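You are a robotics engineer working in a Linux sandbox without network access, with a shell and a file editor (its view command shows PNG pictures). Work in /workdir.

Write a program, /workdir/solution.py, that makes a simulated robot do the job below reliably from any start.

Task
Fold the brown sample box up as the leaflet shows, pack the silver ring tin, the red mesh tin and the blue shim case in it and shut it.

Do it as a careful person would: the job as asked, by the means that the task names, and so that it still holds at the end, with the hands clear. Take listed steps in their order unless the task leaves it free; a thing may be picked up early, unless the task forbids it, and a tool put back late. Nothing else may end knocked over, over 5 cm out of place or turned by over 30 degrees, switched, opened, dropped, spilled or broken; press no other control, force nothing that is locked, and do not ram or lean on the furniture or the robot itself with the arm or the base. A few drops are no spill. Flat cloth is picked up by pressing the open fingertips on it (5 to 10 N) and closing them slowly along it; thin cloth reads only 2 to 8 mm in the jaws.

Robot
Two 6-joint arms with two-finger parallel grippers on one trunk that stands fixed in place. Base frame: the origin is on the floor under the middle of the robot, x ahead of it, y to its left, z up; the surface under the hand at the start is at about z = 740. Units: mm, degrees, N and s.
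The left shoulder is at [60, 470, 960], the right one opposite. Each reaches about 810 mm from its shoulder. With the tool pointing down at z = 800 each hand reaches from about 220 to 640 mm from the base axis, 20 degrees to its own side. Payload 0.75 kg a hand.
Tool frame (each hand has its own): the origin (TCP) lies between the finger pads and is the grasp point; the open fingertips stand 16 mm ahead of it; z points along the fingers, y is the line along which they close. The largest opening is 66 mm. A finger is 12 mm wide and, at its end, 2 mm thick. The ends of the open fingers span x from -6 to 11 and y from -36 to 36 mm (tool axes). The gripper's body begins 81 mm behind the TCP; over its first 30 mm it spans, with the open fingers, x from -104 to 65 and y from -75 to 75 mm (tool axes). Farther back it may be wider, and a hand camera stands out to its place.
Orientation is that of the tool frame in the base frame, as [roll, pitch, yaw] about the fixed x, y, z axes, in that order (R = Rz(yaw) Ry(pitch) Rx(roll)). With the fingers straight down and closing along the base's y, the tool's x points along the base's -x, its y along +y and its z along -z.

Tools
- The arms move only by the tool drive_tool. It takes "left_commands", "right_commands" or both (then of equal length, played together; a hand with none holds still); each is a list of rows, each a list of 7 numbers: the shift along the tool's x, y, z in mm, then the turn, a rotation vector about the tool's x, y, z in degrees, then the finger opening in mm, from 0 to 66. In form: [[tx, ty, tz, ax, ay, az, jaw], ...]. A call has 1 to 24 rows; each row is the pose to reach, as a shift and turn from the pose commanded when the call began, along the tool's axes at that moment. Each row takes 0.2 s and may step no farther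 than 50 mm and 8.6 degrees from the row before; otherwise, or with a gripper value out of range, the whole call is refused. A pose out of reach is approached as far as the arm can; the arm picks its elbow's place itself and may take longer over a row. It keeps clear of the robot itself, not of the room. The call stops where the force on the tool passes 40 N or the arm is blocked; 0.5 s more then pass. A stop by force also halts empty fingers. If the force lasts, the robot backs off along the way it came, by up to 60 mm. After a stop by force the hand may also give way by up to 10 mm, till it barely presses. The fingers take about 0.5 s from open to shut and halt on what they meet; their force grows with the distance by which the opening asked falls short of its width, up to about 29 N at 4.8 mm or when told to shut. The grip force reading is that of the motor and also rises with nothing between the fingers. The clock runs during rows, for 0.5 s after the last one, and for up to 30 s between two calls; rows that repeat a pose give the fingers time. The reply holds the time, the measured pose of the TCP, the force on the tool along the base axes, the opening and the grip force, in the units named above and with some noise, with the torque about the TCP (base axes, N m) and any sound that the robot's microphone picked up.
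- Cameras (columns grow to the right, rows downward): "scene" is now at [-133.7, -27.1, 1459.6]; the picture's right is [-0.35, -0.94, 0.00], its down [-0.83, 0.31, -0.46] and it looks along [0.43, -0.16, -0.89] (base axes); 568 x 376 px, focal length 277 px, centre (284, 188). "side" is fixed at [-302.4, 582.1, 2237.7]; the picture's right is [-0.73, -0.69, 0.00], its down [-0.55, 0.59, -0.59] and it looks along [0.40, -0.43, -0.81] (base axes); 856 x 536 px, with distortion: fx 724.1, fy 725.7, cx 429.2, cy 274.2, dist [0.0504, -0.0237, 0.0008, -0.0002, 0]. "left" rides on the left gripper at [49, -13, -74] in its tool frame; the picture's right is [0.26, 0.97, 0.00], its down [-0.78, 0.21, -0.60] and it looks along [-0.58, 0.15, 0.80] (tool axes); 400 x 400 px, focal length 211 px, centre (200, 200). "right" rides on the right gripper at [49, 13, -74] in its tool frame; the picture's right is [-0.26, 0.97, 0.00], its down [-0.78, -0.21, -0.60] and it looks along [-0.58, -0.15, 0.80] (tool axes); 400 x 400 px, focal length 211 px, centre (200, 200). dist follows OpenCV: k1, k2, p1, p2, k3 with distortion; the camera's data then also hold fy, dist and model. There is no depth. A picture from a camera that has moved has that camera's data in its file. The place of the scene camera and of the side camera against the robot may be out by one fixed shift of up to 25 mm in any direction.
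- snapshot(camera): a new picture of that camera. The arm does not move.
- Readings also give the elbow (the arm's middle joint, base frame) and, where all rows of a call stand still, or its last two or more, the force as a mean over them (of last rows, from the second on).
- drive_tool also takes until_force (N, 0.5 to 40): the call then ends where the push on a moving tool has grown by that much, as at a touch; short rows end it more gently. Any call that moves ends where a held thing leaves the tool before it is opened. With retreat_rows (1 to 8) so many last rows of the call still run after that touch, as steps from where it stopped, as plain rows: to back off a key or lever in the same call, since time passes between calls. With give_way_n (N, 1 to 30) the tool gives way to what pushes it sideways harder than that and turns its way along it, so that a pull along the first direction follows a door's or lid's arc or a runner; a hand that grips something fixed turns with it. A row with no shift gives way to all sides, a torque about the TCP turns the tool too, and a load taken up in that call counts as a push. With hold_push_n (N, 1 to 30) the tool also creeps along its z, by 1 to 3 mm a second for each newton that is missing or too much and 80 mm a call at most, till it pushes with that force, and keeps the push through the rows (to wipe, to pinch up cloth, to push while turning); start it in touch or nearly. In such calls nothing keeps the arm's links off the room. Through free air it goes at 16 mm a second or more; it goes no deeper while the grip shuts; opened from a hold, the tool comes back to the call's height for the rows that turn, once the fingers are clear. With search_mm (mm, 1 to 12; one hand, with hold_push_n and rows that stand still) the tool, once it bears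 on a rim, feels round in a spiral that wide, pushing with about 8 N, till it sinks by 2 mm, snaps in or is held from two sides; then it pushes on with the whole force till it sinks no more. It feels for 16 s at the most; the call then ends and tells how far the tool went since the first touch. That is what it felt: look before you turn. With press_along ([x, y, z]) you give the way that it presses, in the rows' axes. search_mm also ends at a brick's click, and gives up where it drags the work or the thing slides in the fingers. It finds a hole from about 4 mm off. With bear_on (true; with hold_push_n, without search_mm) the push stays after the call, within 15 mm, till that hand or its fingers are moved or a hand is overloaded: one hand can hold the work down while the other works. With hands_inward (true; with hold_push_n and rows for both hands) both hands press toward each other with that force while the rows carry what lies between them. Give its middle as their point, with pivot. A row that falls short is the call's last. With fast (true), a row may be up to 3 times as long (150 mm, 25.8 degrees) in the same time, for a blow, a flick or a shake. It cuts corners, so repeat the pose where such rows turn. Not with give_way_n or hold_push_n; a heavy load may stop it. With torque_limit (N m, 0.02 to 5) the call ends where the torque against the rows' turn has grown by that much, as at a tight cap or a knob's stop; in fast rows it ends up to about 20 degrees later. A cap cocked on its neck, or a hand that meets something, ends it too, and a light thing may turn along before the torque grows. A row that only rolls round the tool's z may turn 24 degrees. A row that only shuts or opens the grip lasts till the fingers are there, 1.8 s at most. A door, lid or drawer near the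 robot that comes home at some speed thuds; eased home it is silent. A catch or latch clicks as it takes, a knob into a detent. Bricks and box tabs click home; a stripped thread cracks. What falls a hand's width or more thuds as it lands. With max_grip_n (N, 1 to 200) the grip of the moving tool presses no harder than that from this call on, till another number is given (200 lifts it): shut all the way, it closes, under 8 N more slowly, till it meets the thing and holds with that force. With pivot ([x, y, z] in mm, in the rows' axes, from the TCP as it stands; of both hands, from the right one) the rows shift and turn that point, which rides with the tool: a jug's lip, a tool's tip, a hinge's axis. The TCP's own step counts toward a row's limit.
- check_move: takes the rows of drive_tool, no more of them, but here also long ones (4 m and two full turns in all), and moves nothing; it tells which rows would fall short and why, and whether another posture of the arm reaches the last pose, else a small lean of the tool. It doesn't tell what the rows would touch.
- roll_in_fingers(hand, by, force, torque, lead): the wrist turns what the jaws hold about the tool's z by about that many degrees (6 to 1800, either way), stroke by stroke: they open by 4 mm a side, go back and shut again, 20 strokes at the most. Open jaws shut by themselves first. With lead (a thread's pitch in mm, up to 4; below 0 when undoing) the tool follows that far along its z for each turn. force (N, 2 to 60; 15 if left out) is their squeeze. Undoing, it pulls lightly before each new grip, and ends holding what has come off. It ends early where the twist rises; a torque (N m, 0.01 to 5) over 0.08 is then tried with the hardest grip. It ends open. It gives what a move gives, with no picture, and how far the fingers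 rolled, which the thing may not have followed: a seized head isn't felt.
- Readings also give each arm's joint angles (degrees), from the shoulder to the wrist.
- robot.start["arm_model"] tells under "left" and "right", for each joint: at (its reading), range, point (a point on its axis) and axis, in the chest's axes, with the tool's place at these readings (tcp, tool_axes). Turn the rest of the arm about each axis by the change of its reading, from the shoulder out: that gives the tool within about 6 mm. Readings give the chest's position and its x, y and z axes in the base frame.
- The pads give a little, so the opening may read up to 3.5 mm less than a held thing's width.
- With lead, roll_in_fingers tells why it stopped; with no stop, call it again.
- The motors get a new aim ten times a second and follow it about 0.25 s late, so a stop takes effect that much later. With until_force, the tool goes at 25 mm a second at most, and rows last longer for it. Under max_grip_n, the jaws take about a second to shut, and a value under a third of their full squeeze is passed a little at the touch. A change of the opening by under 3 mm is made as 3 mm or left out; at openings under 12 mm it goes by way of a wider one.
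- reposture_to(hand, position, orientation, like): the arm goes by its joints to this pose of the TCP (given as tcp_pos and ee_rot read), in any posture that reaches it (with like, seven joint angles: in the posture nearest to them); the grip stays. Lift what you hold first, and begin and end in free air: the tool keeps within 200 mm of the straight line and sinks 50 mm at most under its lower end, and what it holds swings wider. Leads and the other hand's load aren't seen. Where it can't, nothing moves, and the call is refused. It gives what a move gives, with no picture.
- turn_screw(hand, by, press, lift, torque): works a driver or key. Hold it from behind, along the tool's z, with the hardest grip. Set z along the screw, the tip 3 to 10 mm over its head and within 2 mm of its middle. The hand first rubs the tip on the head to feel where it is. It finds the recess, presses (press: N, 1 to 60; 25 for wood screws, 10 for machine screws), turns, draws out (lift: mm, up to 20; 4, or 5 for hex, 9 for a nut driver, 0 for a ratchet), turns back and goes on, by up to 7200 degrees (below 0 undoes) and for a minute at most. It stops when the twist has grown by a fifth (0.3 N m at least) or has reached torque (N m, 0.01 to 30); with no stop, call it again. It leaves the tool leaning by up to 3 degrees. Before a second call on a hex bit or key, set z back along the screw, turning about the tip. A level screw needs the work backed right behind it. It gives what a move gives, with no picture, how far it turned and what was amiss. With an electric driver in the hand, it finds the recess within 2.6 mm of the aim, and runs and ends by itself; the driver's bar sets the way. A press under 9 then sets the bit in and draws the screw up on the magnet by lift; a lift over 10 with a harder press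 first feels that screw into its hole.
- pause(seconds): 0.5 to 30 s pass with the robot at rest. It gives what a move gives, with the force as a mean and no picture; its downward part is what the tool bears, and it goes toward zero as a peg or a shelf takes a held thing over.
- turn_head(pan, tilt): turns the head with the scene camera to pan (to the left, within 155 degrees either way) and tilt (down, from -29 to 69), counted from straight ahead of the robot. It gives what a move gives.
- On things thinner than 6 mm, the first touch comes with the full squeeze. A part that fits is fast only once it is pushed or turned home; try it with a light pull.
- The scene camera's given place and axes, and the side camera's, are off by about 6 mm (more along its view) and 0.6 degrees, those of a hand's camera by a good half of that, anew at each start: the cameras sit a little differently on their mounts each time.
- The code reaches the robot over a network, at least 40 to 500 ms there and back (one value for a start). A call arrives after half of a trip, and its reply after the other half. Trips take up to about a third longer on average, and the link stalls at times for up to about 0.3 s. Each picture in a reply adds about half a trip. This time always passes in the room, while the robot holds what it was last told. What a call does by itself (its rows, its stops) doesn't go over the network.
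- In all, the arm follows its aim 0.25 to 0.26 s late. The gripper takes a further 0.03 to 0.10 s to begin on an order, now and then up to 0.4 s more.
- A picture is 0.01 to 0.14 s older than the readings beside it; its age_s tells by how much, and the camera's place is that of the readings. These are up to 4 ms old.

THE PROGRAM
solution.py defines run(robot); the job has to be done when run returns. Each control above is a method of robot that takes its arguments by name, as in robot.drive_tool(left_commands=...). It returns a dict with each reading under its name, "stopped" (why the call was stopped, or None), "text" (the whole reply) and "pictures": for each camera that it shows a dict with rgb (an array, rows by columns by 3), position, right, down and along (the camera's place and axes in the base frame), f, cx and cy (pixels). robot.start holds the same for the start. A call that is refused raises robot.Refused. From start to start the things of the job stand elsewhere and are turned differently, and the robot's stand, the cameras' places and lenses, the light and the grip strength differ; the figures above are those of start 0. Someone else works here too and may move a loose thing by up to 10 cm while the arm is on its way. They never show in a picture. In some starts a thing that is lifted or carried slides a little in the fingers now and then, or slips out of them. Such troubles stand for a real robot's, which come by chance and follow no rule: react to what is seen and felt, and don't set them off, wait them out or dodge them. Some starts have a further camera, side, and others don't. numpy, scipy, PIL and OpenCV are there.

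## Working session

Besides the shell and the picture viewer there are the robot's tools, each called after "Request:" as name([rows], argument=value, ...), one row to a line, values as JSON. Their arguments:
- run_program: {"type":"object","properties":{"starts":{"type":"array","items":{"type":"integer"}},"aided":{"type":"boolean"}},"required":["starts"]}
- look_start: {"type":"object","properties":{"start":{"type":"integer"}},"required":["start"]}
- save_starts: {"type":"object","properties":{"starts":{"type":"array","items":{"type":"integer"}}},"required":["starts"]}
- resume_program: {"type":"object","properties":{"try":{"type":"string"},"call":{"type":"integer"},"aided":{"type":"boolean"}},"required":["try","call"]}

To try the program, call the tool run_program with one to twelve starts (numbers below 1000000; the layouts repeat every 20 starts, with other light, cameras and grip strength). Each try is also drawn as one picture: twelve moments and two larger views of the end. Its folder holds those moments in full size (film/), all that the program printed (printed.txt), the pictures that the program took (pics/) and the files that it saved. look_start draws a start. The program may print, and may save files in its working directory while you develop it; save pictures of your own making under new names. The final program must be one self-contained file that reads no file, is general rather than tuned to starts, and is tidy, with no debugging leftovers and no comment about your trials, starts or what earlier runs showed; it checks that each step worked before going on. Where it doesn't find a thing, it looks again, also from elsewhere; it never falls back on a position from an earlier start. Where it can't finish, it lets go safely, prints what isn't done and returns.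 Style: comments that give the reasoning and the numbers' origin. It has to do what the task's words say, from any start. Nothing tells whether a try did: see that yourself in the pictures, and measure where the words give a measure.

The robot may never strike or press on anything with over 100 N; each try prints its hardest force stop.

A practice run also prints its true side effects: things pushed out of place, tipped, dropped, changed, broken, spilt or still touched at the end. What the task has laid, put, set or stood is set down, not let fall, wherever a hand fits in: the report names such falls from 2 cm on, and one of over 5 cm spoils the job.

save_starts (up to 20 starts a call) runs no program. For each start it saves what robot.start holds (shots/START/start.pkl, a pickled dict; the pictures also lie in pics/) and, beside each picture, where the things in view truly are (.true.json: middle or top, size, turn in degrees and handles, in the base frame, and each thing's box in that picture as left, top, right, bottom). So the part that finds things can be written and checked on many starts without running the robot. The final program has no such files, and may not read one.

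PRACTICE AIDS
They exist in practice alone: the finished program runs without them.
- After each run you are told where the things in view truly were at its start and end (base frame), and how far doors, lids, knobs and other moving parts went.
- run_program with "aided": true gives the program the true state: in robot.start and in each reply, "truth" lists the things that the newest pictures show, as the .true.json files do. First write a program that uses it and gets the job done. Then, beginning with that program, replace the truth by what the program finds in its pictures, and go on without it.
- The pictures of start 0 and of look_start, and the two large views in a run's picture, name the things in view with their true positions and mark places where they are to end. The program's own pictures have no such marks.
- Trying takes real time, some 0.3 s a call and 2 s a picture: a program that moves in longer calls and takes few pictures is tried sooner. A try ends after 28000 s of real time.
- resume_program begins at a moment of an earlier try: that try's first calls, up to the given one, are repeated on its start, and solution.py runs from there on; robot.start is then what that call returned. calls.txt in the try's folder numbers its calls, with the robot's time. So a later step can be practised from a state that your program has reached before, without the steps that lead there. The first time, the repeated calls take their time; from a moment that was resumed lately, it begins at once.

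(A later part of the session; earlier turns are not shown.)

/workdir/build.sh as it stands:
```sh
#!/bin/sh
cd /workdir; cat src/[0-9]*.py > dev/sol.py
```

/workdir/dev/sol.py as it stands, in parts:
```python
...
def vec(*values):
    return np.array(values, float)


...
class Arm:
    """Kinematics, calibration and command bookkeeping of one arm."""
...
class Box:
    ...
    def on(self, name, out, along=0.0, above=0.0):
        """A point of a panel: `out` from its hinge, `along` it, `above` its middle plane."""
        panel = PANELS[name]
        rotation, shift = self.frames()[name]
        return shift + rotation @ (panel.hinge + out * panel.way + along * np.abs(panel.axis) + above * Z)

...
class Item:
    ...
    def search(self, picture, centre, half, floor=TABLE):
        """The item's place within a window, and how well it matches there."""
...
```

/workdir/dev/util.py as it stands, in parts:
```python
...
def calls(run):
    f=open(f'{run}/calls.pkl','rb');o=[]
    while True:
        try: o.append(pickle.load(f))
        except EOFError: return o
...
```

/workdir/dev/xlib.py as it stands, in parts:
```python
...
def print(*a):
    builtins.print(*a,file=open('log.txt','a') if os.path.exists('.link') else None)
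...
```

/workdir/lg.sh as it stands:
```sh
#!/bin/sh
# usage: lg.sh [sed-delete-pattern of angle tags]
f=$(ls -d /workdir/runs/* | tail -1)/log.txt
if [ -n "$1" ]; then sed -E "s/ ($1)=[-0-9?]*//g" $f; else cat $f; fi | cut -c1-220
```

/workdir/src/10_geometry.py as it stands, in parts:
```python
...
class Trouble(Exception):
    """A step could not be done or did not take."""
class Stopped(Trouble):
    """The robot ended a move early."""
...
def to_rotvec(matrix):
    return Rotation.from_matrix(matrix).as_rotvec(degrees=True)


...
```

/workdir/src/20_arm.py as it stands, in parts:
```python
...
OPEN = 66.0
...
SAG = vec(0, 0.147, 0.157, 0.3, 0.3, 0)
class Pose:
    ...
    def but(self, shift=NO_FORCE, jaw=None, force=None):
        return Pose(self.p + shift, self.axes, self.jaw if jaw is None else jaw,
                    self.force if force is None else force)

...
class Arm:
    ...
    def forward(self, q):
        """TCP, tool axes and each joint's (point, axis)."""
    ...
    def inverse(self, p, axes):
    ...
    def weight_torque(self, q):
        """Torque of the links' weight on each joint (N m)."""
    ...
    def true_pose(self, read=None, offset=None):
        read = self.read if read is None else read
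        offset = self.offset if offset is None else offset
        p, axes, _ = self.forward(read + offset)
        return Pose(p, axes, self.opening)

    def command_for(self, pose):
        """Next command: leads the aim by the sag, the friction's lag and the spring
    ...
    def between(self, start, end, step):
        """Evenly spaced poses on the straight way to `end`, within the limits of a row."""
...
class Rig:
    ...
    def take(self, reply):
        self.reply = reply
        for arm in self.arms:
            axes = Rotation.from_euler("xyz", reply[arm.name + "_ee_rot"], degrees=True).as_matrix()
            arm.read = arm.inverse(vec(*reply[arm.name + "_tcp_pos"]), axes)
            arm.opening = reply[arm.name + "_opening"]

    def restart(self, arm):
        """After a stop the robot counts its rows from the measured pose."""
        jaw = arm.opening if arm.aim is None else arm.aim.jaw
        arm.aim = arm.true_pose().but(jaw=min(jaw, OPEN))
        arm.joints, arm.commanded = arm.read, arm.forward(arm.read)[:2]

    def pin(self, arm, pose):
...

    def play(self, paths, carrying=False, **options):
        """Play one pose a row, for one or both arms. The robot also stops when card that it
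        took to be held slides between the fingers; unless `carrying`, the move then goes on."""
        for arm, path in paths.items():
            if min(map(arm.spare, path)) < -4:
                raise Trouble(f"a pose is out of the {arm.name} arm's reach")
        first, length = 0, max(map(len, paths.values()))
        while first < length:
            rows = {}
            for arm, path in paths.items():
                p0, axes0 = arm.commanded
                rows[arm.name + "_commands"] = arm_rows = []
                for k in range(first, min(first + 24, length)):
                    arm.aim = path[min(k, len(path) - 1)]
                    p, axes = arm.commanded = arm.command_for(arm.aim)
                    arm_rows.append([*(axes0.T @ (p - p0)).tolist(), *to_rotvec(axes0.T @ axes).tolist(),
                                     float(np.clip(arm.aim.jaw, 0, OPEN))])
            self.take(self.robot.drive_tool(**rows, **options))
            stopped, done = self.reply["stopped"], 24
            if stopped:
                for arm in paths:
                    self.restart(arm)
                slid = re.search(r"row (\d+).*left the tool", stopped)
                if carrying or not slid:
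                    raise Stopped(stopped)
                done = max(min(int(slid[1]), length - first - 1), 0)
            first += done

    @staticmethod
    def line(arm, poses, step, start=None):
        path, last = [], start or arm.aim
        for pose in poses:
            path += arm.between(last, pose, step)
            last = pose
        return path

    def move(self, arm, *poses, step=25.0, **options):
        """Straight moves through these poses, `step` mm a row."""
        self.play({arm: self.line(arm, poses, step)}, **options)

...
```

Request:
resume_program(try="runs/034_start0", call=291, aided=true)

```text
start 0: the program ran to its end; ended at 916 s after 21 calls; force stops 0; side effects: sample box is still touched; picture: runs/035_start0/film.png
truly, at the start (base frame, mm): brown sample box middle [336.0, -141.0, 741.0], turned -76.0 degrees; silver ring tin middle [269.0, 116.0, 749.0], turned -93.0 degrees; brown sample box inside top [338.0, -141.0, 743.0], turned -76.0 degrees; red mesh tin middle [301.0, -361.0, 749.0], turned -104.0 degrees; blue shim case middle [430.0, 79.0, 749.0], turned -66.0 degrees; brown sample box left back ear middle [398.0, -10.0, 741.0], turned to 0.0 degrees (shut 90.0, open 0.0); brown sample box left side middle [310.0, -31.0, 741.0], turned to 0.0 degrees (shut 90.0, open 0.0); brown sample box left lid wing middle [486.0, 1.0, 741.0], turned to 0.0 degrees (shut 90.0, open 0.0); brown sample box left front ear middle [220.0, -53.0, 741.0], turned to -0.0 degrees (shut 90.0, open 0.0); brown sample box back wall middle [425.0, -120.0, 741.0], turned to -0.0 degrees (shut 90.0, open 0.0); brown sample box right side middle [363.0, -251.0, 741.0], turned to 0.0 degrees (shut 90.0, open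 0.0); brown sample box right back ear middle [450.0, -230.0, 741.0], turned to 0.0 degrees (shut 90.0, open 0.0); brown sample box lid middle [508.0, -100.0, 741.0], turned to -0.0 degrees (shut 90.0, open 0.0); brown sample box right front ear middle [272.0, -273.0, 741.0], turned to -0.0 degrees (shut 90.0, open 0.0); brown sample box front wall middle [248.0, -162.0, 741.0], turned to -0.0 degrees (shut 90.0, open 0.0); brown sample box wall top middle [224.0, -168.0, 741.0], turned to -0.0 degrees (shut 90.0, open 0.0)
truly, at the end (base frame, mm): brown sample box middle [453.0, -38.0, 742.0], turned -74.0 degrees; silver ring tin middle [255.0, 152.0, 749.0], turned -48.0 degrees; brown sample box inside top [455.0, -38.0, 743.0], turned -74.0 degrees; red mesh tin middle [301.0, -361.0, 749.0], turned -104.0 degrees; blue shim case middle [345.0, 144.0, 749.0], turned -91.0 degrees; brown sample box left side middle [427.0, 51.0, 763.0], turned to 85.6 degrees (shut 90.0, open 0.0); brown sample box left back ear middle [499.0, 47.0, 765.0], turned to 84.1 degrees (shut 90.0, open 0.0); brown sample box left front ear middle [371.0, 7.0, 765.0], turned to 88.3 degrees (shut 90.0, open 0.0); brown sample box back wall middle [540.0, -13.0, 742.0], turned to -0.0 degrees (shut 90.0, open 0.0); brown sample box inner wall middle [380.0, -59.0, 795.0], turned to 32.3 degrees (shut 90.0, open 0.0); brown sample box front wall middle [374.0, -61.0, 759.0], turned to 52.2 degrees (shut 90.0, open 0.0); brown sample box wall top middle [363.0, -64.0, 779.0], turned to 57.2 degrees (shut 90.0, open 0.0); brown sample box right front ear middle [405.0, -121.0, 765.0], turned to 83.6 degrees (shut 90.0, open 0.0); brown sample box right back ear middle [538.0, -85.0,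 765.0], turned to 84.1 degrees (shut 90.0, open 0.0); brown sample box right side middle [479.0, -128.0, 763.0], turned to 85.4 degrees (shut 90.0, open 0.0); brown sample box lid middle [622.0, 11.0, 742.0], turned to 0.0 degrees (shut 90.0, open 0.0)
truly, parts that move: brown sample box left back ear turns from 90 (shut) to 0 (open) degrees: 0 at the start, 0 to 84.2 on the way, 84.1 at the end; brown sample box left side turns from 90 (shut) to 0 (open) degrees: 0 at the start, 0 to 90.4 on the way, 85.6 at the end; brown sample box left lid wing turns from 90 (shut) to 0 (open) degrees: 0 at the start, 0 to 0 on the way, 0 at the end; brown sample box left front ear turns from 90 (shut) to 0 (open) degrees: -0 at the start, -0 to 96.6 on the way, 88.3 at the end; brown sample box back wall turns from 90 (shut) to 0 (open) degrees: -0 at the start, -0 to 1.1 on the way, -0 at the end; brown sample box right side turns from 90 (shut) to 0 (open) degrees: 0 at the start, 0 to 90.3 on the way, 85.4 at the end; brown sample box right back ear turns from 90 (shut) to 0 (open) degrees: 0 at the start, 0 to 84.1 on the way, 84.1 at the end; brown sample box lid turns from 90 (shut) to 0 (open) degrees: -0 at the start, -0 to -0 on the way, 0 at the end
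```

```bash
cd /workdir && ./lg.sh 'lbe|rbe' | tail -n +8
```

```text
[301] roll 0 r tip [-55.9 -41.3  36.7] err [-5.2 -1.  -5. ] F [-5.5 -3.5  5.6] jaw 43.8 T[443, -41, 741] 16 t0 front=86 inner=10 lfe=92 ls=89 rfe=92 rs=89 top=89
[302] roll 3 r tip [-55.2 -42.2  33.8] err [-4.6 -0.9 -2.1] F [-7.1 -4.8  4.8] jaw 40.7 T[443, -41, 741] 16 t0 front=88 inner=12 lfe=91 ls=90 rfe=91 rs=90 top=97
[303] roll 0 r tip [-55.6 -42.7  28.2] err [-2.6 -0.8 -0. ] F [-7.4 -4.1  8.8] jaw 35.3 T[443, -41, 741] 16 t0 front=88 inner=26 lfe=90 ls=90 rfe=90 rs=90 top=98
[304]   !! drive_tool ['stopped in row 3 (right hand): the held thing left the tool; the commanded pose is now the measured one']
[305] roll 3 r tip [-51.  -43.6  25.3] err [ 6.  -1.3  3.4] F [-5.4 -2.1 -0.5] jaw 26.7 T[450, -40, 742] 18 t0 front=91 inner=43 lfe=91 ls=90 rfe=90 rs=90 top=98
[306] roll 6 r tip [-49.4 -44.   27.8] err [12.7 -1.8 10.4] F [0.3 1.  0.9] jaw 18.8 T[454, -39, 743] 18 t1 front=91 inner=57 lfe=90 ls=90 rfe=90 rs=90 top=98
[307] roll 9 r tip [-50.7 -40.7  28.4] err [14.9  1.3 12.9] F [ 9.8  4.1 -4.1] jaw 15.8 T[457, -38, 742] 16 t1 front=88 inner=62 lfe=90 ls=90 rfe=90 rs=90 top=96
[308] pinched 23.2 r tip [-50.9 -40.6  28.8] err [14.8  1.4 13.3] F [ 8.9  4.8 -4.1] jaw 15.7 T[457, -38, 743] 15 t1 front=88 inner=63 lfe=90 ls=90 rfe=90 rs=90 top=96
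[312] locate [8.5 3.  0.1] [457.  -36.8  16.6] 0.99 155 T[453, -38, 742] 16 t0 front=52 inner=32 lfe=88 ls=86 rfe=84 rs=85 top=57
[312] === saved lock_front call 312 t 916.0 T[453, -38, 742] 16 t0 front=52 inner=32 lfe=88 ls=86 rfe=84 rs=85 top=57
```

```bash
cd /workdir
tail -22 runs/035_start0/calls.txt | cut -c1-200; python3 - <<'E'
import sys;sys.path.insert(0,'dev')
from util import *
for run in ('runs/034_start0','runs/035_start0'):
  for n,name,arms,r,T in calls(run):
    if n>=300 and 'left_tcp_pos' in r:
        print(n,'L',r['left_tcp_pos'],r['left_wrist_force'],'R',r['right_tcp_pos'],'cmd',arms[1][3][0].round(1),'jaw',r['right_opening'],round(arms[1][4].jaw,1),r['right_grip_force'],r['time_s'],r['stopped'] and r['stopped'][:20])
print([k for k in r])
E
```

```text
291 874.5 s snapshot
292 880.3 s drive_tool
293 884.5 s drive_tool
294 885.9 s drive_tool
295 887.2 s drive_tool
296 888.4 s drive_tool
297 889.6 s drive_tool
298 890.8 s drive_tool
299 892.1 s drive_tool
300 893.6 s drive_tool
301 895.0 s drive_tool
302 896.4 s drive_tool
303 897.8 s drive_tool
304 899.5 s drive_tool
305 900.6 s drive_tool
306 902.0 s drive_tool
307 903.1 s drive_tool
308 904.8 s drive_tool
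309 907.7 s drive_tool
310 913.4 s drive_tool
311 916.0 s drive_tool
312 916.2 s snapshot
300 L [448.8, 7.3, 754.6] [4.2, 0.9, 26.2] R [405.8, -110.8, 799.0] cmd [ 416.9 -108.3  806. ] jaw 41.4 42.9 1.0 893.2 None
301 L [448.8, 7.4, 754.6] [3.3, 1.4, 26.3] R [405.9, -110.3, 797.6] cmd [ 419.1 -108.9  805.3] jaw 41.7 42.9 2.3 894.4 None
302 L [448.9, 7.4, 754.6] [4.4, 2.2, 25.7] R [406.1, -110.2, 797.3] cmd [ 420.5 -109.4  805.5] jaw 41.9 42.9 2.6 895.6 None
303 L [448.8, 7.3, 754.6] [3.7, 1.4, 25.8] R [402.4, -111.1, 788.4] cmd [ 407.9 -111.1  790.8] jaw 42.6 43.0 1.5 897.5 None
304 L [448.8, 7.3, 754.6] [4.5, 1.9, 26.5] R [403.4, -107.9, 789.6] cmd [ 409.4 -106.7  790.9] jaw 39.3 40.4 0.1 899.4 None
305 L [448.5, 7.1, 754.4] [3.6, 1.9, 27.1] R [404.5, -106.9, 782.4] cmd [ 408.6 -106.2  784.7] jaw 35.6 35.1 0.4 900.8 None
306 L [448.4, 7.3, 754.8] [-2.4, 2.9, 3.7] R [403.9, -105.7, 780.5] cmd [ 418.1 -106.   785. ] jaw 27.4 27.1 5.1 902.7 stopped in row 3 (ri
300 L [448.7, 7.1, 754.4] [4.0, 1.7, 25.6] R [407.1, -111.2, 798.6] cmd [ 417.3 -108.5  806. ] jaw 44.0 42.9 0.7 893.6 None
301 L [448.7, 7.1, 754.4] [3.8, 2.0, 25.7] R [403.0, -112.0, 788.0] cmd [ 406.6 -110.8  791. ] jaw 43.8 43.0 0.9 895.0 None
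302 L [448.6, 7.1, 754.5] [4.0, 1.0, 25.9] R [404.1, -108.6, 788.3] cmd [ 409.2 -106.7  790.9] jaw 40.7 40.4 0.1 896.4 None
303 L [448.6, 7.1, 754.4] [3.4, 0.9, 26.3] R [405.3, -107.5, 784.5] cmd [ 408.5 -106.2  784.7] jaw 35.3 35.1 0.9 897.8 None
304 L [448.6, 7.3, 754.8] [-2.2, 3.3, 3.2] R [402.5, -106.8, 782.0] cmd [ 418.1 -106.   785. ] jaw 24.6 27.1 8.6 899.5 stopped in row 3 (ri
305 L [451.8, 8.5, 755.1] [0.2, 2.3, 2.5] R [411.2, -106.3, 782.5] cmd [ 418.6 -105.7  784.9] jaw 26.7 27.1 4.5 900.6 None
306 L [452.6, 9.0, 755.9] [0.3, 1.0, 2.2] R [413.2, -106.2, 785.2] cmd [ 414.6 -107.5  784.2] jaw 18.8 17.0 12.2 902.0 None
307 L [452.5, 9.0, 756.0] [-0.4, 0.8, 1.3] R [409.4, -104.6, 784.4] cmd [ 410.2 -104.8  790.9] jaw 15.8 9.7 23.2 903.1 None
308 L [452.4, 8.9, 756.0] [0.1, 0.7, 0.9] R [409.1, -104.6, 784.7] cmd [ 410.2 -104.8  790.9] jaw 15.7 0 23.2 904.8 None
309 L [451.1, 7.7, 756.1] [-1.1, 0.3, 0.1] R [397.7, -106.1, 841.3] cmd [ 400.9 -101.9  852.3] jaw 25.8 26 0.1 907.7 None
310 L [450.6, 7.5, 755.6] [4.3, -3.7, -0.2] R [397.2, -107.3, 882.0] cmd [ 397.2 -103.8  880.4] jaw 65.7 66.0 0.0 913.4 None
311 L [450.3, 7.6, 755.3] [3.3, -3.3, 0.5] R [397.9, -105.9, 880.8] cmd [ 395.9 -105.6  875.5] jaw 65.7 66.0 0.1 916.0 None
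['stopped', 'time_s', 'left_tcp_pos', 'left_ee_rot', 'left_wrist_force', 'left_ft_torque', 'left_opening', 'left_grip_force', 'left_joint angles', 'left_elbow', 'right_tcp_pos', 'right_ee_rot', 'right_wrist_force', 'right_ft_torque', 'right_opening', 'right_grip_force', 'right_joint angles', 'right_elbow', "right joints allow a turn about the tool's z of", 'chest position', 'chest axes', 'head pan, tilt']
```

```bash
cd /workdir && python3 - <<'E'
import sys;sys.path.insert(0,'dev')
from util import *
a=Arm('right')
for run,ns in (('runs/034_start0',(288,289,290,292)),('runs/035_start0',(292,309,310,311))):
  for n,name,arms,r,T in calls(run):
    if n in ns and 'left_tcp_pos' in r:
        read=a.inverse(vec(*r['right_tcp_pos']),Rotation.from_euler('xyz',r['right_ee_rot'],degrees=True).as_matrix())
        j=arms[1][0];p,R,_=a.forward(j);p2,R2,_=a.forward(read)
        print(n,read-j,p2-p,to_rotvec(R2@R.T),arms[1][2])
E
```

```text
288 [-0.01 -0.05  0.27  0.46 -0.2  -0.34] [-1.25 -0.1  -0.83] [0.16 0.2  0.05] [-0.  0. -0.  0.  0. -0.]
289 [-0.    0.01 -0.03  0.1   0.15  0.05] [-0.45 -0.05  0.03] [-0.03  0.16 -0.09] [-0.  0. -0.  0.  0. -0.]
290 [-0.08 -0.2  -0.09  0.12  0.12  0.08] [0.5  0.15 2.17] [ 0.21 -0.04 -0.2 ] [-0.  0. -0.  0.  0. -0.]
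292 [-0.05  0.19 -0.1   0.5   0.14 -0.67] [-0.67  0.04 -1.37] [-0.13  0.37  0.27] [-0.  0. -0.  0.  0. -0.]
292 [ 0.07  0.18 -0.07  0.    0.12  0.17] [-0.57  0.14 -1.17] [-0.13  0.15 -0.11] [-0.  0. -0.  0.  0. -0.]
309 [ 0.15 -1.06  0.02  0.   -0.48  0.01] [2.02 3.31 9.07] [ 0.98 -1.15  0.04] [ 0. -0.  0.  0. -0. -0.]
310 [ 0.02 -1.43  0.21 -0.22 -0.64  0.48] [ 2.67  1.81 11.19] [ 1.14 -1.43 -0.43] [ 0. -0.  0.  0. -0. -0.]
311 [ 0.14 -1.41  0.01 -0.34 -0.67  0.18] [ 2.92  3.2  12.06] [ 1.27 -1.66  0.06] [ 0. -0.  0.  0. -0. -0.]
```

```bash
cd /workdir && python3 - <<'E'
s=open('src/20_arm.py').read()
s=s.replace('''        """After a stop the robot counts its rows from the measured pose."""
        jaw = arm.opening if arm.aim is None else arm.aim.jaw
        arm.aim = arm.true_pose().but(jaw=min(jaw, OPEN))
        arm.joints, arm.commanded = arm.read, arm.forward(arm.read)[:2]
''','''        """After a stop both arms go slack where they are: each is then commanded to its
        measured pose, plus the lead that keeps it from sagging."""
        jaw = arm.opening if arm.aim is None else arm.aim.jaw
        arm.aim = arm.true_pose().but(jaw=min(jaw, OPEN))
        arm.joints, arm.commanded = arm.read, arm.forward(arm.read - SAG * arm.weight_torque(arm.read))[:2]
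''')
s=s.replace('''                for arm in paths:
                    self.restart(arm)
                slid''','''                paths = {arm: paths.get(arm, [arm.aim]) for arm in self.arms}
                for arm in self.arms:
                    self.restart(arm)
                slid''')
open('src/20_arm.py','w').write(s)
E
./build.sh
```

```text
(no output)
```

Request:
resume_program(try="runs/034_start0", call=291, aided=true)

```text
start 0: the program ran to its end; ended at 901 s after 15 calls; force stops 0; side effects: sample box is still touched; sample box front is still touched; sample box inner is still touched; picture: runs/036_start0/film.png
truly, at the start (base frame, mm): brown sample box middle [336.0, -141.0, 741.0], turned -76.0 degrees; silver ring tin middle [269.0, 116.0, 749.0], turned -93.0 degrees; brown sample box inside top [338.0, -141.0, 743.0], turned -76.0 degrees; red mesh tin middle [301.0, -361.0, 749.0], turned -104.0 degrees; blue shim case middle [430.0, 79.0, 749.0], turned -66.0 degrees; brown sample box left back ear middle [398.0, -10.0, 741.0], turned to 0.0 degrees (shut 90.0, open 0.0); brown sample box left side middle [310.0, -31.0, 741.0], turned to 0.0 degrees (shut 90.0, open 0.0); brown sample box left lid wing middle [486.0, 1.0, 741.0], turned to 0.0 degrees (shut 90.0, open 0.0); brown sample box left front ear middle [220.0, -53.0, 741.0], turned to -0.0 degrees (shut 90.0, open 0.0); brown sample box back wall middle [425.0, -120.0, 741.0], turned to -0.0 degrees (shut 90.0, open 0.0); brown sample box right side middle [363.0, -251.0, 741.0], turned to 0.0 degrees (shut 90.0, open 0.0); brown sample box right back ear middle [450.0, -230.0, 741.0], turned to 0.0 degrees (shut 90.0, open 0.0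); brown sample box lid middle [508.0, -100.0, 741.0], turned to -0.0 degrees (shut 90.0, open 0.0); brown sample box right front ear middle [272.0, -273.0, 741.0], turned to -0.0 degrees (shut 90.0, open 0.0); brown sample box front wall middle [248.0, -162.0, 741.0], turned to -0.0 degrees (shut 90.0, open 0.0); brown sample box wall top middle [224.0, -168.0, 741.0], turned to -0.0 degrees (shut 90.0, open 0.0)
truly, at the end (base frame, mm): brown sample box middle [444.0, -41.0, 741.0], turned -74.0 degrees; silver ring tin middle [255.0, 152.0, 749.0], turned -48.0 degrees; brown sample box inside top [445.0, -41.0, 743.0], turned -74.0 degrees; red mesh tin middle [301.0, -361.0, 749.0], turned -104.0 degrees; blue shim case middle [345.0, 144.0, 749.0], turned -91.0 degrees; brown sample box wall top middle [380.0, -60.0, 784.0], turned to 98.5 degrees (shut 90.0, open 0.0); brown sample box inner wall middle [395.0, -55.0, 766.0], turned to 47.9 degrees (shut 90.0, open 0.0); brown sample box left back ear middle [490.0, 42.0, 763.0], turned to 84.2 degrees (shut 90.0, open 0.0); brown sample box left side middle [418.0, 47.0, 763.0], turned to 90.2 degrees (shut 90.0, open 0.0); brown sample box front wall middle [377.0, -60.0, 763.0], turned to 89.4 degrees (shut 90.0, open 0.0); brown sample box right side middle [469.0, -129.0, 763.0], turned to 90.8 degrees (shut 90.0, open 0.0); brown sample box back wall middle [531.0, -16.0, 742.0], turned to 0.0 degrees (shut 90.0, open 0.0); brown sample box left front ear middle [363.0, 2.0, 763.0], turned to 90.7 degrees (shut 90.0, open 0.0); brown sample box right back ear middle [528.0, -87.0, 763.0], turned to 84.1 degrees (shut 90.0, open 0.0); brown sample box lid middle [613.0, 8.0, 741.0], turned to -0.0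 degrees (shut 90.0, open 0.0); brown sample box left lid wing middle [587.0, 108.0, 742.0], turned to 0.0 degrees (shut 90.0, open 0.0)
truly, parts that move: brown sample box left back ear turns from 90 (shut) to 0 (open) degrees: 0 at the start, 0 to 84.2 on the way, 84.2 at the end; brown sample box left side turns from 90 (shut) to 0 (open) degrees: 0 at the start, 0 to 90.2 on the way, 90.2 at the end; brown sample box left lid wing turns from 90 (shut) to 0 (open) degrees: 0 at the start, 0 to 0 on the way, 0 at the end; brown sample box left front ear turns from 90 (shut) to 0 (open) degrees: -0 at the start, -0 to 96.9 on the way, 90.7 at the end; brown sample box back wall turns from 90 (shut) to 0 (open) degrees: -0 at the start, -0 to -0 on the way, 0 at the end; brown sample box right side turns from 90 (shut) to 0 (open) degrees: 0 at the start, 0 to 90.8 on the way, 90.8 at the end; brown sample box right back ear turns from 90 (shut) to 0 (open) degrees: 0 at the start, 0 to 84.1 on the way, 84.1 at the end; brown sample box lid turns from 90 (shut) to 0 (open) degrees: -0 at the start, -0 to -0 on the way, -0 at the end
```

```bash
cd /workdir && ./lg.sh 'lbe|rbe' | tail -n +8
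```

```text
[302] roll 0 r tip [-56.9 -41.   36.4] err [-6.2 -0.8 -5.3] F [-5.2 -2.9  4.8] jaw 44.0 T[443, -41, 741] 16 t0 front=85 inner=10 lfe=92 ls=89 rfe=93 rs=89 top=90
[303] roll 3 r tip [-55.2 -42.1  33.6] err [-4.6 -0.8 -2.3] F [-7.2 -4.5  6.6] jaw 40.9 T[443, -41, 741] 16 t0 front=88 inner=12 lfe=91 ls=90 rfe=93 rs=91 top=97
[304] roll 0 r tip [-55.3 -42.4  27.8] err [-2.3 -0.5 -0.4] F [-7.1 -3.9  8.5] jaw 35.6 T[443, -41, 741] 16 t0 front=88 inner=27 lfe=90 ls=90 rfe=91 rs=91 top=98
[305]   !! drive_tool ['stopped in row 3 (right hand): the held thing left the tool; the commanded pose is now the measured one']
[305] py", line 1478, in lock_front
    self.steps(arm, "roll", *[self.caliper(between, gap, newtons) for between in steps], step=8, max_grip_n=200)
    ~~~~~~~~~~^^^^^^^^^^^^^^^^^^^^^^^^^^^^^^^^^^^^^^^^^^^^^^^^^^^^^^^^^^^^^^^^^^^^^^^^^^^^^^^^^^^^^^^^^^^^^^^^^^
  File "/workdir/dev/sol.py", line 1411, in steps
    self.rig.play({arm: path[k:k + 3]}, **options)
    ~~~~~~~~~~~~~^^^^^^^^^^^^^^^^^^^^^^^^^^^^^^^^^
  File "/workdir/dev/sol.py", line 320, in play
    self.take(self.robot.drive_tool(**rows, **options))
              ~~~~~~~~~~~~~~~~~~~~~^^^^^^^^^^^^^^^^^^^
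  File "/workdir/dev/harness.py", line 21, in call
    r=f(**kw);s.n+=1;s.eat(r)
           ~~~~~~~~~~~~^^
Refused: row 1 steps farther than a row can; nothing moved

[305] T[443, -41, 741] 16 t0 front=89 inner=44 lfe=91 ls=90 rfe=91 rs=91 top=98
```

```bash
cd /workdir && python3 - <<'E'
s=open('src/20_arm.py').read()
i,k=s.index("    def play(self"),s.index("    @staticmethod\n    def line(")
s=s[:i]+'''    def play(self, paths, resumes=5, **options):
        """Play one pose a row, for one or both arms. The robot also stops when card that it
        took to be held slides between the fingers; up to `resumes` times the move then goes on."""
        for arm, path in paths.items():
            if min(map(arm.spare, path)) < -4:
                raise Trouble(f"a pose is out of the {arm.name} arm's reach")
        length = max(map(len, paths.values()))
        paths = {arm: path + path[-1:] * (length - len(path)) for arm, path in paths.items()}
        for first in range(0, length, 24):
            rows = {arm.name + "_commands": self.rows(arm, path[first:first + 24]) for arm, path in paths.items()}
            self.take(self.robot.drive_tool(**rows, **options))
            if self.reply["stopped"]:
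                waiting = {arm: arm.aim for arm in self.arms if arm not in paths}
                for arm in self.arms:
                    self.restart(arm)
                slid = re.search(r"row (\\d+).*left the tool", self.reply["stopped"])
                if not (slid and resumes):
                    raise Stopped(self.reply["stopped"])
                for arm, pose in waiting.items():
                    self.move(arm, pose)
                k = min(first + int(slid[1]), length) - 1
                return self.play({arm: arm.between(arm.aim, path[k], 10) + path[k + 1:] for arm, path in paths.items()},
                                 resumes - 1, **options)

    @staticmethod
    def rows(arm, path):
        rows, (p0, axes0) = [], arm.commanded
        for arm.aim in path:
            p, axes = arm.commanded = arm.command_for(arm.aim)
            rows.append([*(axes0.T @ (p - p0)).tolist(), *to_rotvec(axes0.T @ axes).tolist(),
                         float(np.clip(arm.aim.jaw, 0, OPEN))])
        return rows

'''+s[k:]
open('src/20_arm.py','w').write(s)
E
./build.sh
```

```text
(no output)
```

Request:
resume_program(try="runs/034_start0", call=291, aided=true)

```text
start 0: the program ran to its end; ended at 927 s after 26 calls; force stops 0; side effects: sample box is still touched; picture: runs/037_start0/film.png
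truly, at the start (base frame, mm): brown sample box middle [336.0, -141.0, 741.0], turned -76.0 degrees; silver ring tin middle [269.0, 116.0, 749.0], turned -93.0 degrees; brown sample box inside top [338.0, -141.0, 743.0], turned -76.0 degrees; red mesh tin middle [301.0, -361.0, 749.0], turned -104.0 degrees; blue shim case middle [430.0, 79.0, 749.0], turned -66.0 degrees; brown sample box left back ear middle [398.0, -10.0, 741.0], turned to 0.0 degrees (shut 90.0, open 0.0); brown sample box left side middle [310.0, -31.0, 741.0], turned to 0.0 degrees (shut 90.0, open 0.0); brown sample box left lid wing middle [486.0, 1.0, 741.0], turned to 0.0 degrees (shut 90.0, open 0.0); brown sample box left front ear middle [220.0, -53.0, 741.0], turned to -0.0 degrees (shut 90.0, open 0.0); brown sample box back wall middle [425.0, -120.0, 741.0], turned to -0.0 degrees (shut 90.0, open 0.0); brown sample box right side middle [363.0, -251.0, 741.0], turned to 0.0 degrees (shut 90.0, open 0.0); brown sample box right back ear middle [450.0, -230.0, 741.0], turned to 0.0 degrees (shut 90.0, open 0.0); brown sample box lid middle [508.0, -100.0, 741.0], turned to -0.0 degrees (shut 90.0, open 0.0); brown sample box right front ear middle [272.0, -273.0, 741.0], turned to -0.0 degrees (shut 90.0, open 0.0); brown sample box front wall middle [248.0, -162.0, 741.0], turned to -0.0 degrees (shut 90.0, open 0.0); brown sample box wall top middle [224.0, -168.0, 741.0], turned to -0.0 degrees (shut 90.0, open 0.0)
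truly, at the end (base frame, mm): brown sample box middle [444.0, -42.0, 741.0], turned -74.0 degrees; silver ring tin middle [255.0, 152.0, 749.0], turned -48.0 degrees; brown sample box inside top [445.0, -41.0, 743.0], turned -74.0 degrees; red mesh tin middle [301.0, -361.0, 749.0], turned -104.0 degrees; blue shim case middle [345.0, 144.0, 749.0], turned -91.0 degrees; brown sample box left back ear middle [490.0, 44.0, 765.0], turned to 84.2 degrees (shut 90.0, open 0.0); brown sample box left side middle [418.0, 48.0, 763.0], turned to 85.6 degrees (shut 90.0, open 0.0); brown sample box back wall middle [531.0, -16.0, 742.0], turned to 0.0 degrees (shut 90.0, open 0.0); brown sample box inner wall middle [370.0, -63.0, 795.0], turned to 31.3 degrees (shut 90.0, open 0.0); brown sample box left front ear middle [361.0, 4.0, 765.0], turned to 88.3 degrees (shut 90.0, open 0.0); brown sample box right front ear middle [396.0, -124.0, 765.0], turned to 83.6 degrees (shut 90.0, open 0.0); brown sample box wall top middle [353.0, -68.0, 779.0], turned to 57.0 degrees (shut 90.0, open 0.0); brown sample box front wall middle [364.0, -64.0, 759.0], turned to 52.3 degrees (shut 90.0, open 0.0); brown sample box right back ear middle [528.0, -89.0, 765.0], turned to 84.1 degrees (shut 90.0, open 0.0); brown sample box right side middle [469.0, -131.0, 763.0], turned to 85.4 degrees (shut 90.0, open 0.0); brown sample box lid middle [613.0, 7.0, 742.0], turned to -0.0 degrees (shut 90.0, open 0.0)
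truly, parts that move: brown sample box left back ear turns from 90 (shut) to 0 (open) degrees: 0 at the start, 0 to 84.2 on the way, 84.2 at the end; brown sample box left side turns from 90 (shut) to 0 (open) degrees: 0 at the start, 0 to 90.2 on the way, 85.6 at the end; brown sample box left lid wing turns from 90 (shut) to 0 (open) degrees: 0 at the start, 0 to 0 on the way, 0 at the end; brown sample box left front ear turns from 90 (shut) to 0 (open) degrees: -0 at the start, -0 to 97.3 on the way, 88.3 at the end; brown sample box back wall turns from 90 (shut) to 0 (open) degrees: -0 at the start, -0 to -0 on the way, 0 at the end; brown sample box right side turns from 90 (shut) to 0 (open) degrees: 0 at the start, 0 to 90.2 on the way, 85.4 at the end; brown sample box right back ear turns from 90 (shut) to 0 (open) degrees: 0 at the start, 0 to 84.1 on the way, 84.1 at the end; brown sample box lid turns from 90 (shut) to 0 (open) degrees: -0 at the start, -0 to -0 on the way, -0 at the end
```

```bash
cd /workdir && ./lg.sh 'lbe|rbe' | tail -n +9
```

```text
[304] roll 3 r tip [-55.7 -41.1  35. ] err [-5.   0.2 -0.9] F [-9.1 -4.6  8.1] jaw 39.3 T[443, -41, 741] 16 t0 front=84 inner=18 lfe=90 ls=90 rfe=89 rs=90 top=93
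[305] roll 0 r tip [-56.4 -41.7  26.1] err [-3.4  0.1 -2.1] F [-7.5 -3.5  5.8] jaw 35.6 T[443, -41, 741] 16 t0 front=88 inner=32 lfe=90 ls=90 rfe=90 rs=90 top=97
[306]   !! drive_tool ['stopped in row 3 (right hand): the held thing left the tool; the commanded pose is now the measured one']
[307]   !! drive_tool ['stopped in row 6 (right hand): the held thing left the tool; the commanded pose is now the measured one']
[310] roll 3 r tip [-57.5 -40.8  21.7] err [-0.6  1.4 -0.1] F [-13.4  -4.6   9.3] jaw 28.1 T[444, -41, 741] 16 t0 front=91 inner=46 lfe=90 ls=90 rfe=90 rs=90 top=97
[311] roll 6 r tip [-60.3 -40.9  21. ] err [1.7 1.3 3.6] F [-2.1 -0.1 11.2] jaw 21.0 T[444, -41, 741] 16 t0 front=91 inner=58 lfe=90 ls=90 rfe=90 rs=90 top=97
[312] roll 9 r tip [-60.8 -40.9  22.2] err [4.8 1.1 6.7] F [1.9 0.5 5.5] jaw 18.6 T[444, -41, 741] 16 t0 front=90 inner=59 lfe=90 ls=90 rfe=90 rs=90 top=97
[313] pinched 23.8 r tip [-60.9 -40.9  22.3] err [4.8 1.1 6.8] F [1.1 2.  3.7] jaw 18.6 T[444, -41, 741] 16 t0 front=90 inner=59 lfe=90 ls=90 rfe=90 rs=90 top=97
[317] locate [-0.7 -0.6  0.1] [447.8 -40.4  16.6] 0.99 145 T[444, -42, 741] 16 t0 front=52 inner=31 lfe=88 ls=86 rfe=84 rs=85 top=57
[317] === saved lock_front call 317 t 926.1 T[444, -42, 741] 16 t0 front=52 inner=31 lfe=88 ls=86 rfe=84 rs=85 top=57
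```

```bash
cd /workdir && ls src dev && wc -l src/*.py && cat build.sh lg.sh solution.py
```

```text
dev:
__pycache__
ba.py
ba007.pkl
dry.py
fing.py
fit007.pkl
harness.py
kin1.pkl
kin1.py
kin2.py
outline.py
sag.py
sol.py
t1.py
t10.py
t10v.py
t11.py
t2.py
t3.py
t4.py
t5.py
t6.py
t7.py
t8.py
t9.py
util.py
xlib.py

src:
10_geometry.py
20_arm.py
30_box.py
40_vision.py
50_items.py
60_job.py
62_items.py
64_hold.py
66_fold.py
   88 src/10_geometry.py
  294 src/20_arm.py
  140 src/30_box.py
  220 src/40_vision.py
   90 src/50_items.py
  139 src/60_job.py
  181 src/62_items.py
   85 src/64_hold.py
  254 src/66_fold.py
 1491 total
#!/bin/sh
cd /workdir; cat src/[0-9]*.py > dev/sol.py
#!/bin/sh
# usage: lg.sh [sed-delete-pattern of angle tags]
f=$(ls -d /workdir/runs/* | tail -1)/log.txt
if [ -n "$1" ]; then sed -E "s/ ($1)=[-0-9?]*//g" $f; else cat $f; fi | cut -c1-220
import sys; sys.path.insert(0,'/workdir/dev')
from harness import *
def run(robot): play(robot,['lock_front'],'/workdir/runs/034_start0/state_raise_front.pkl')
```

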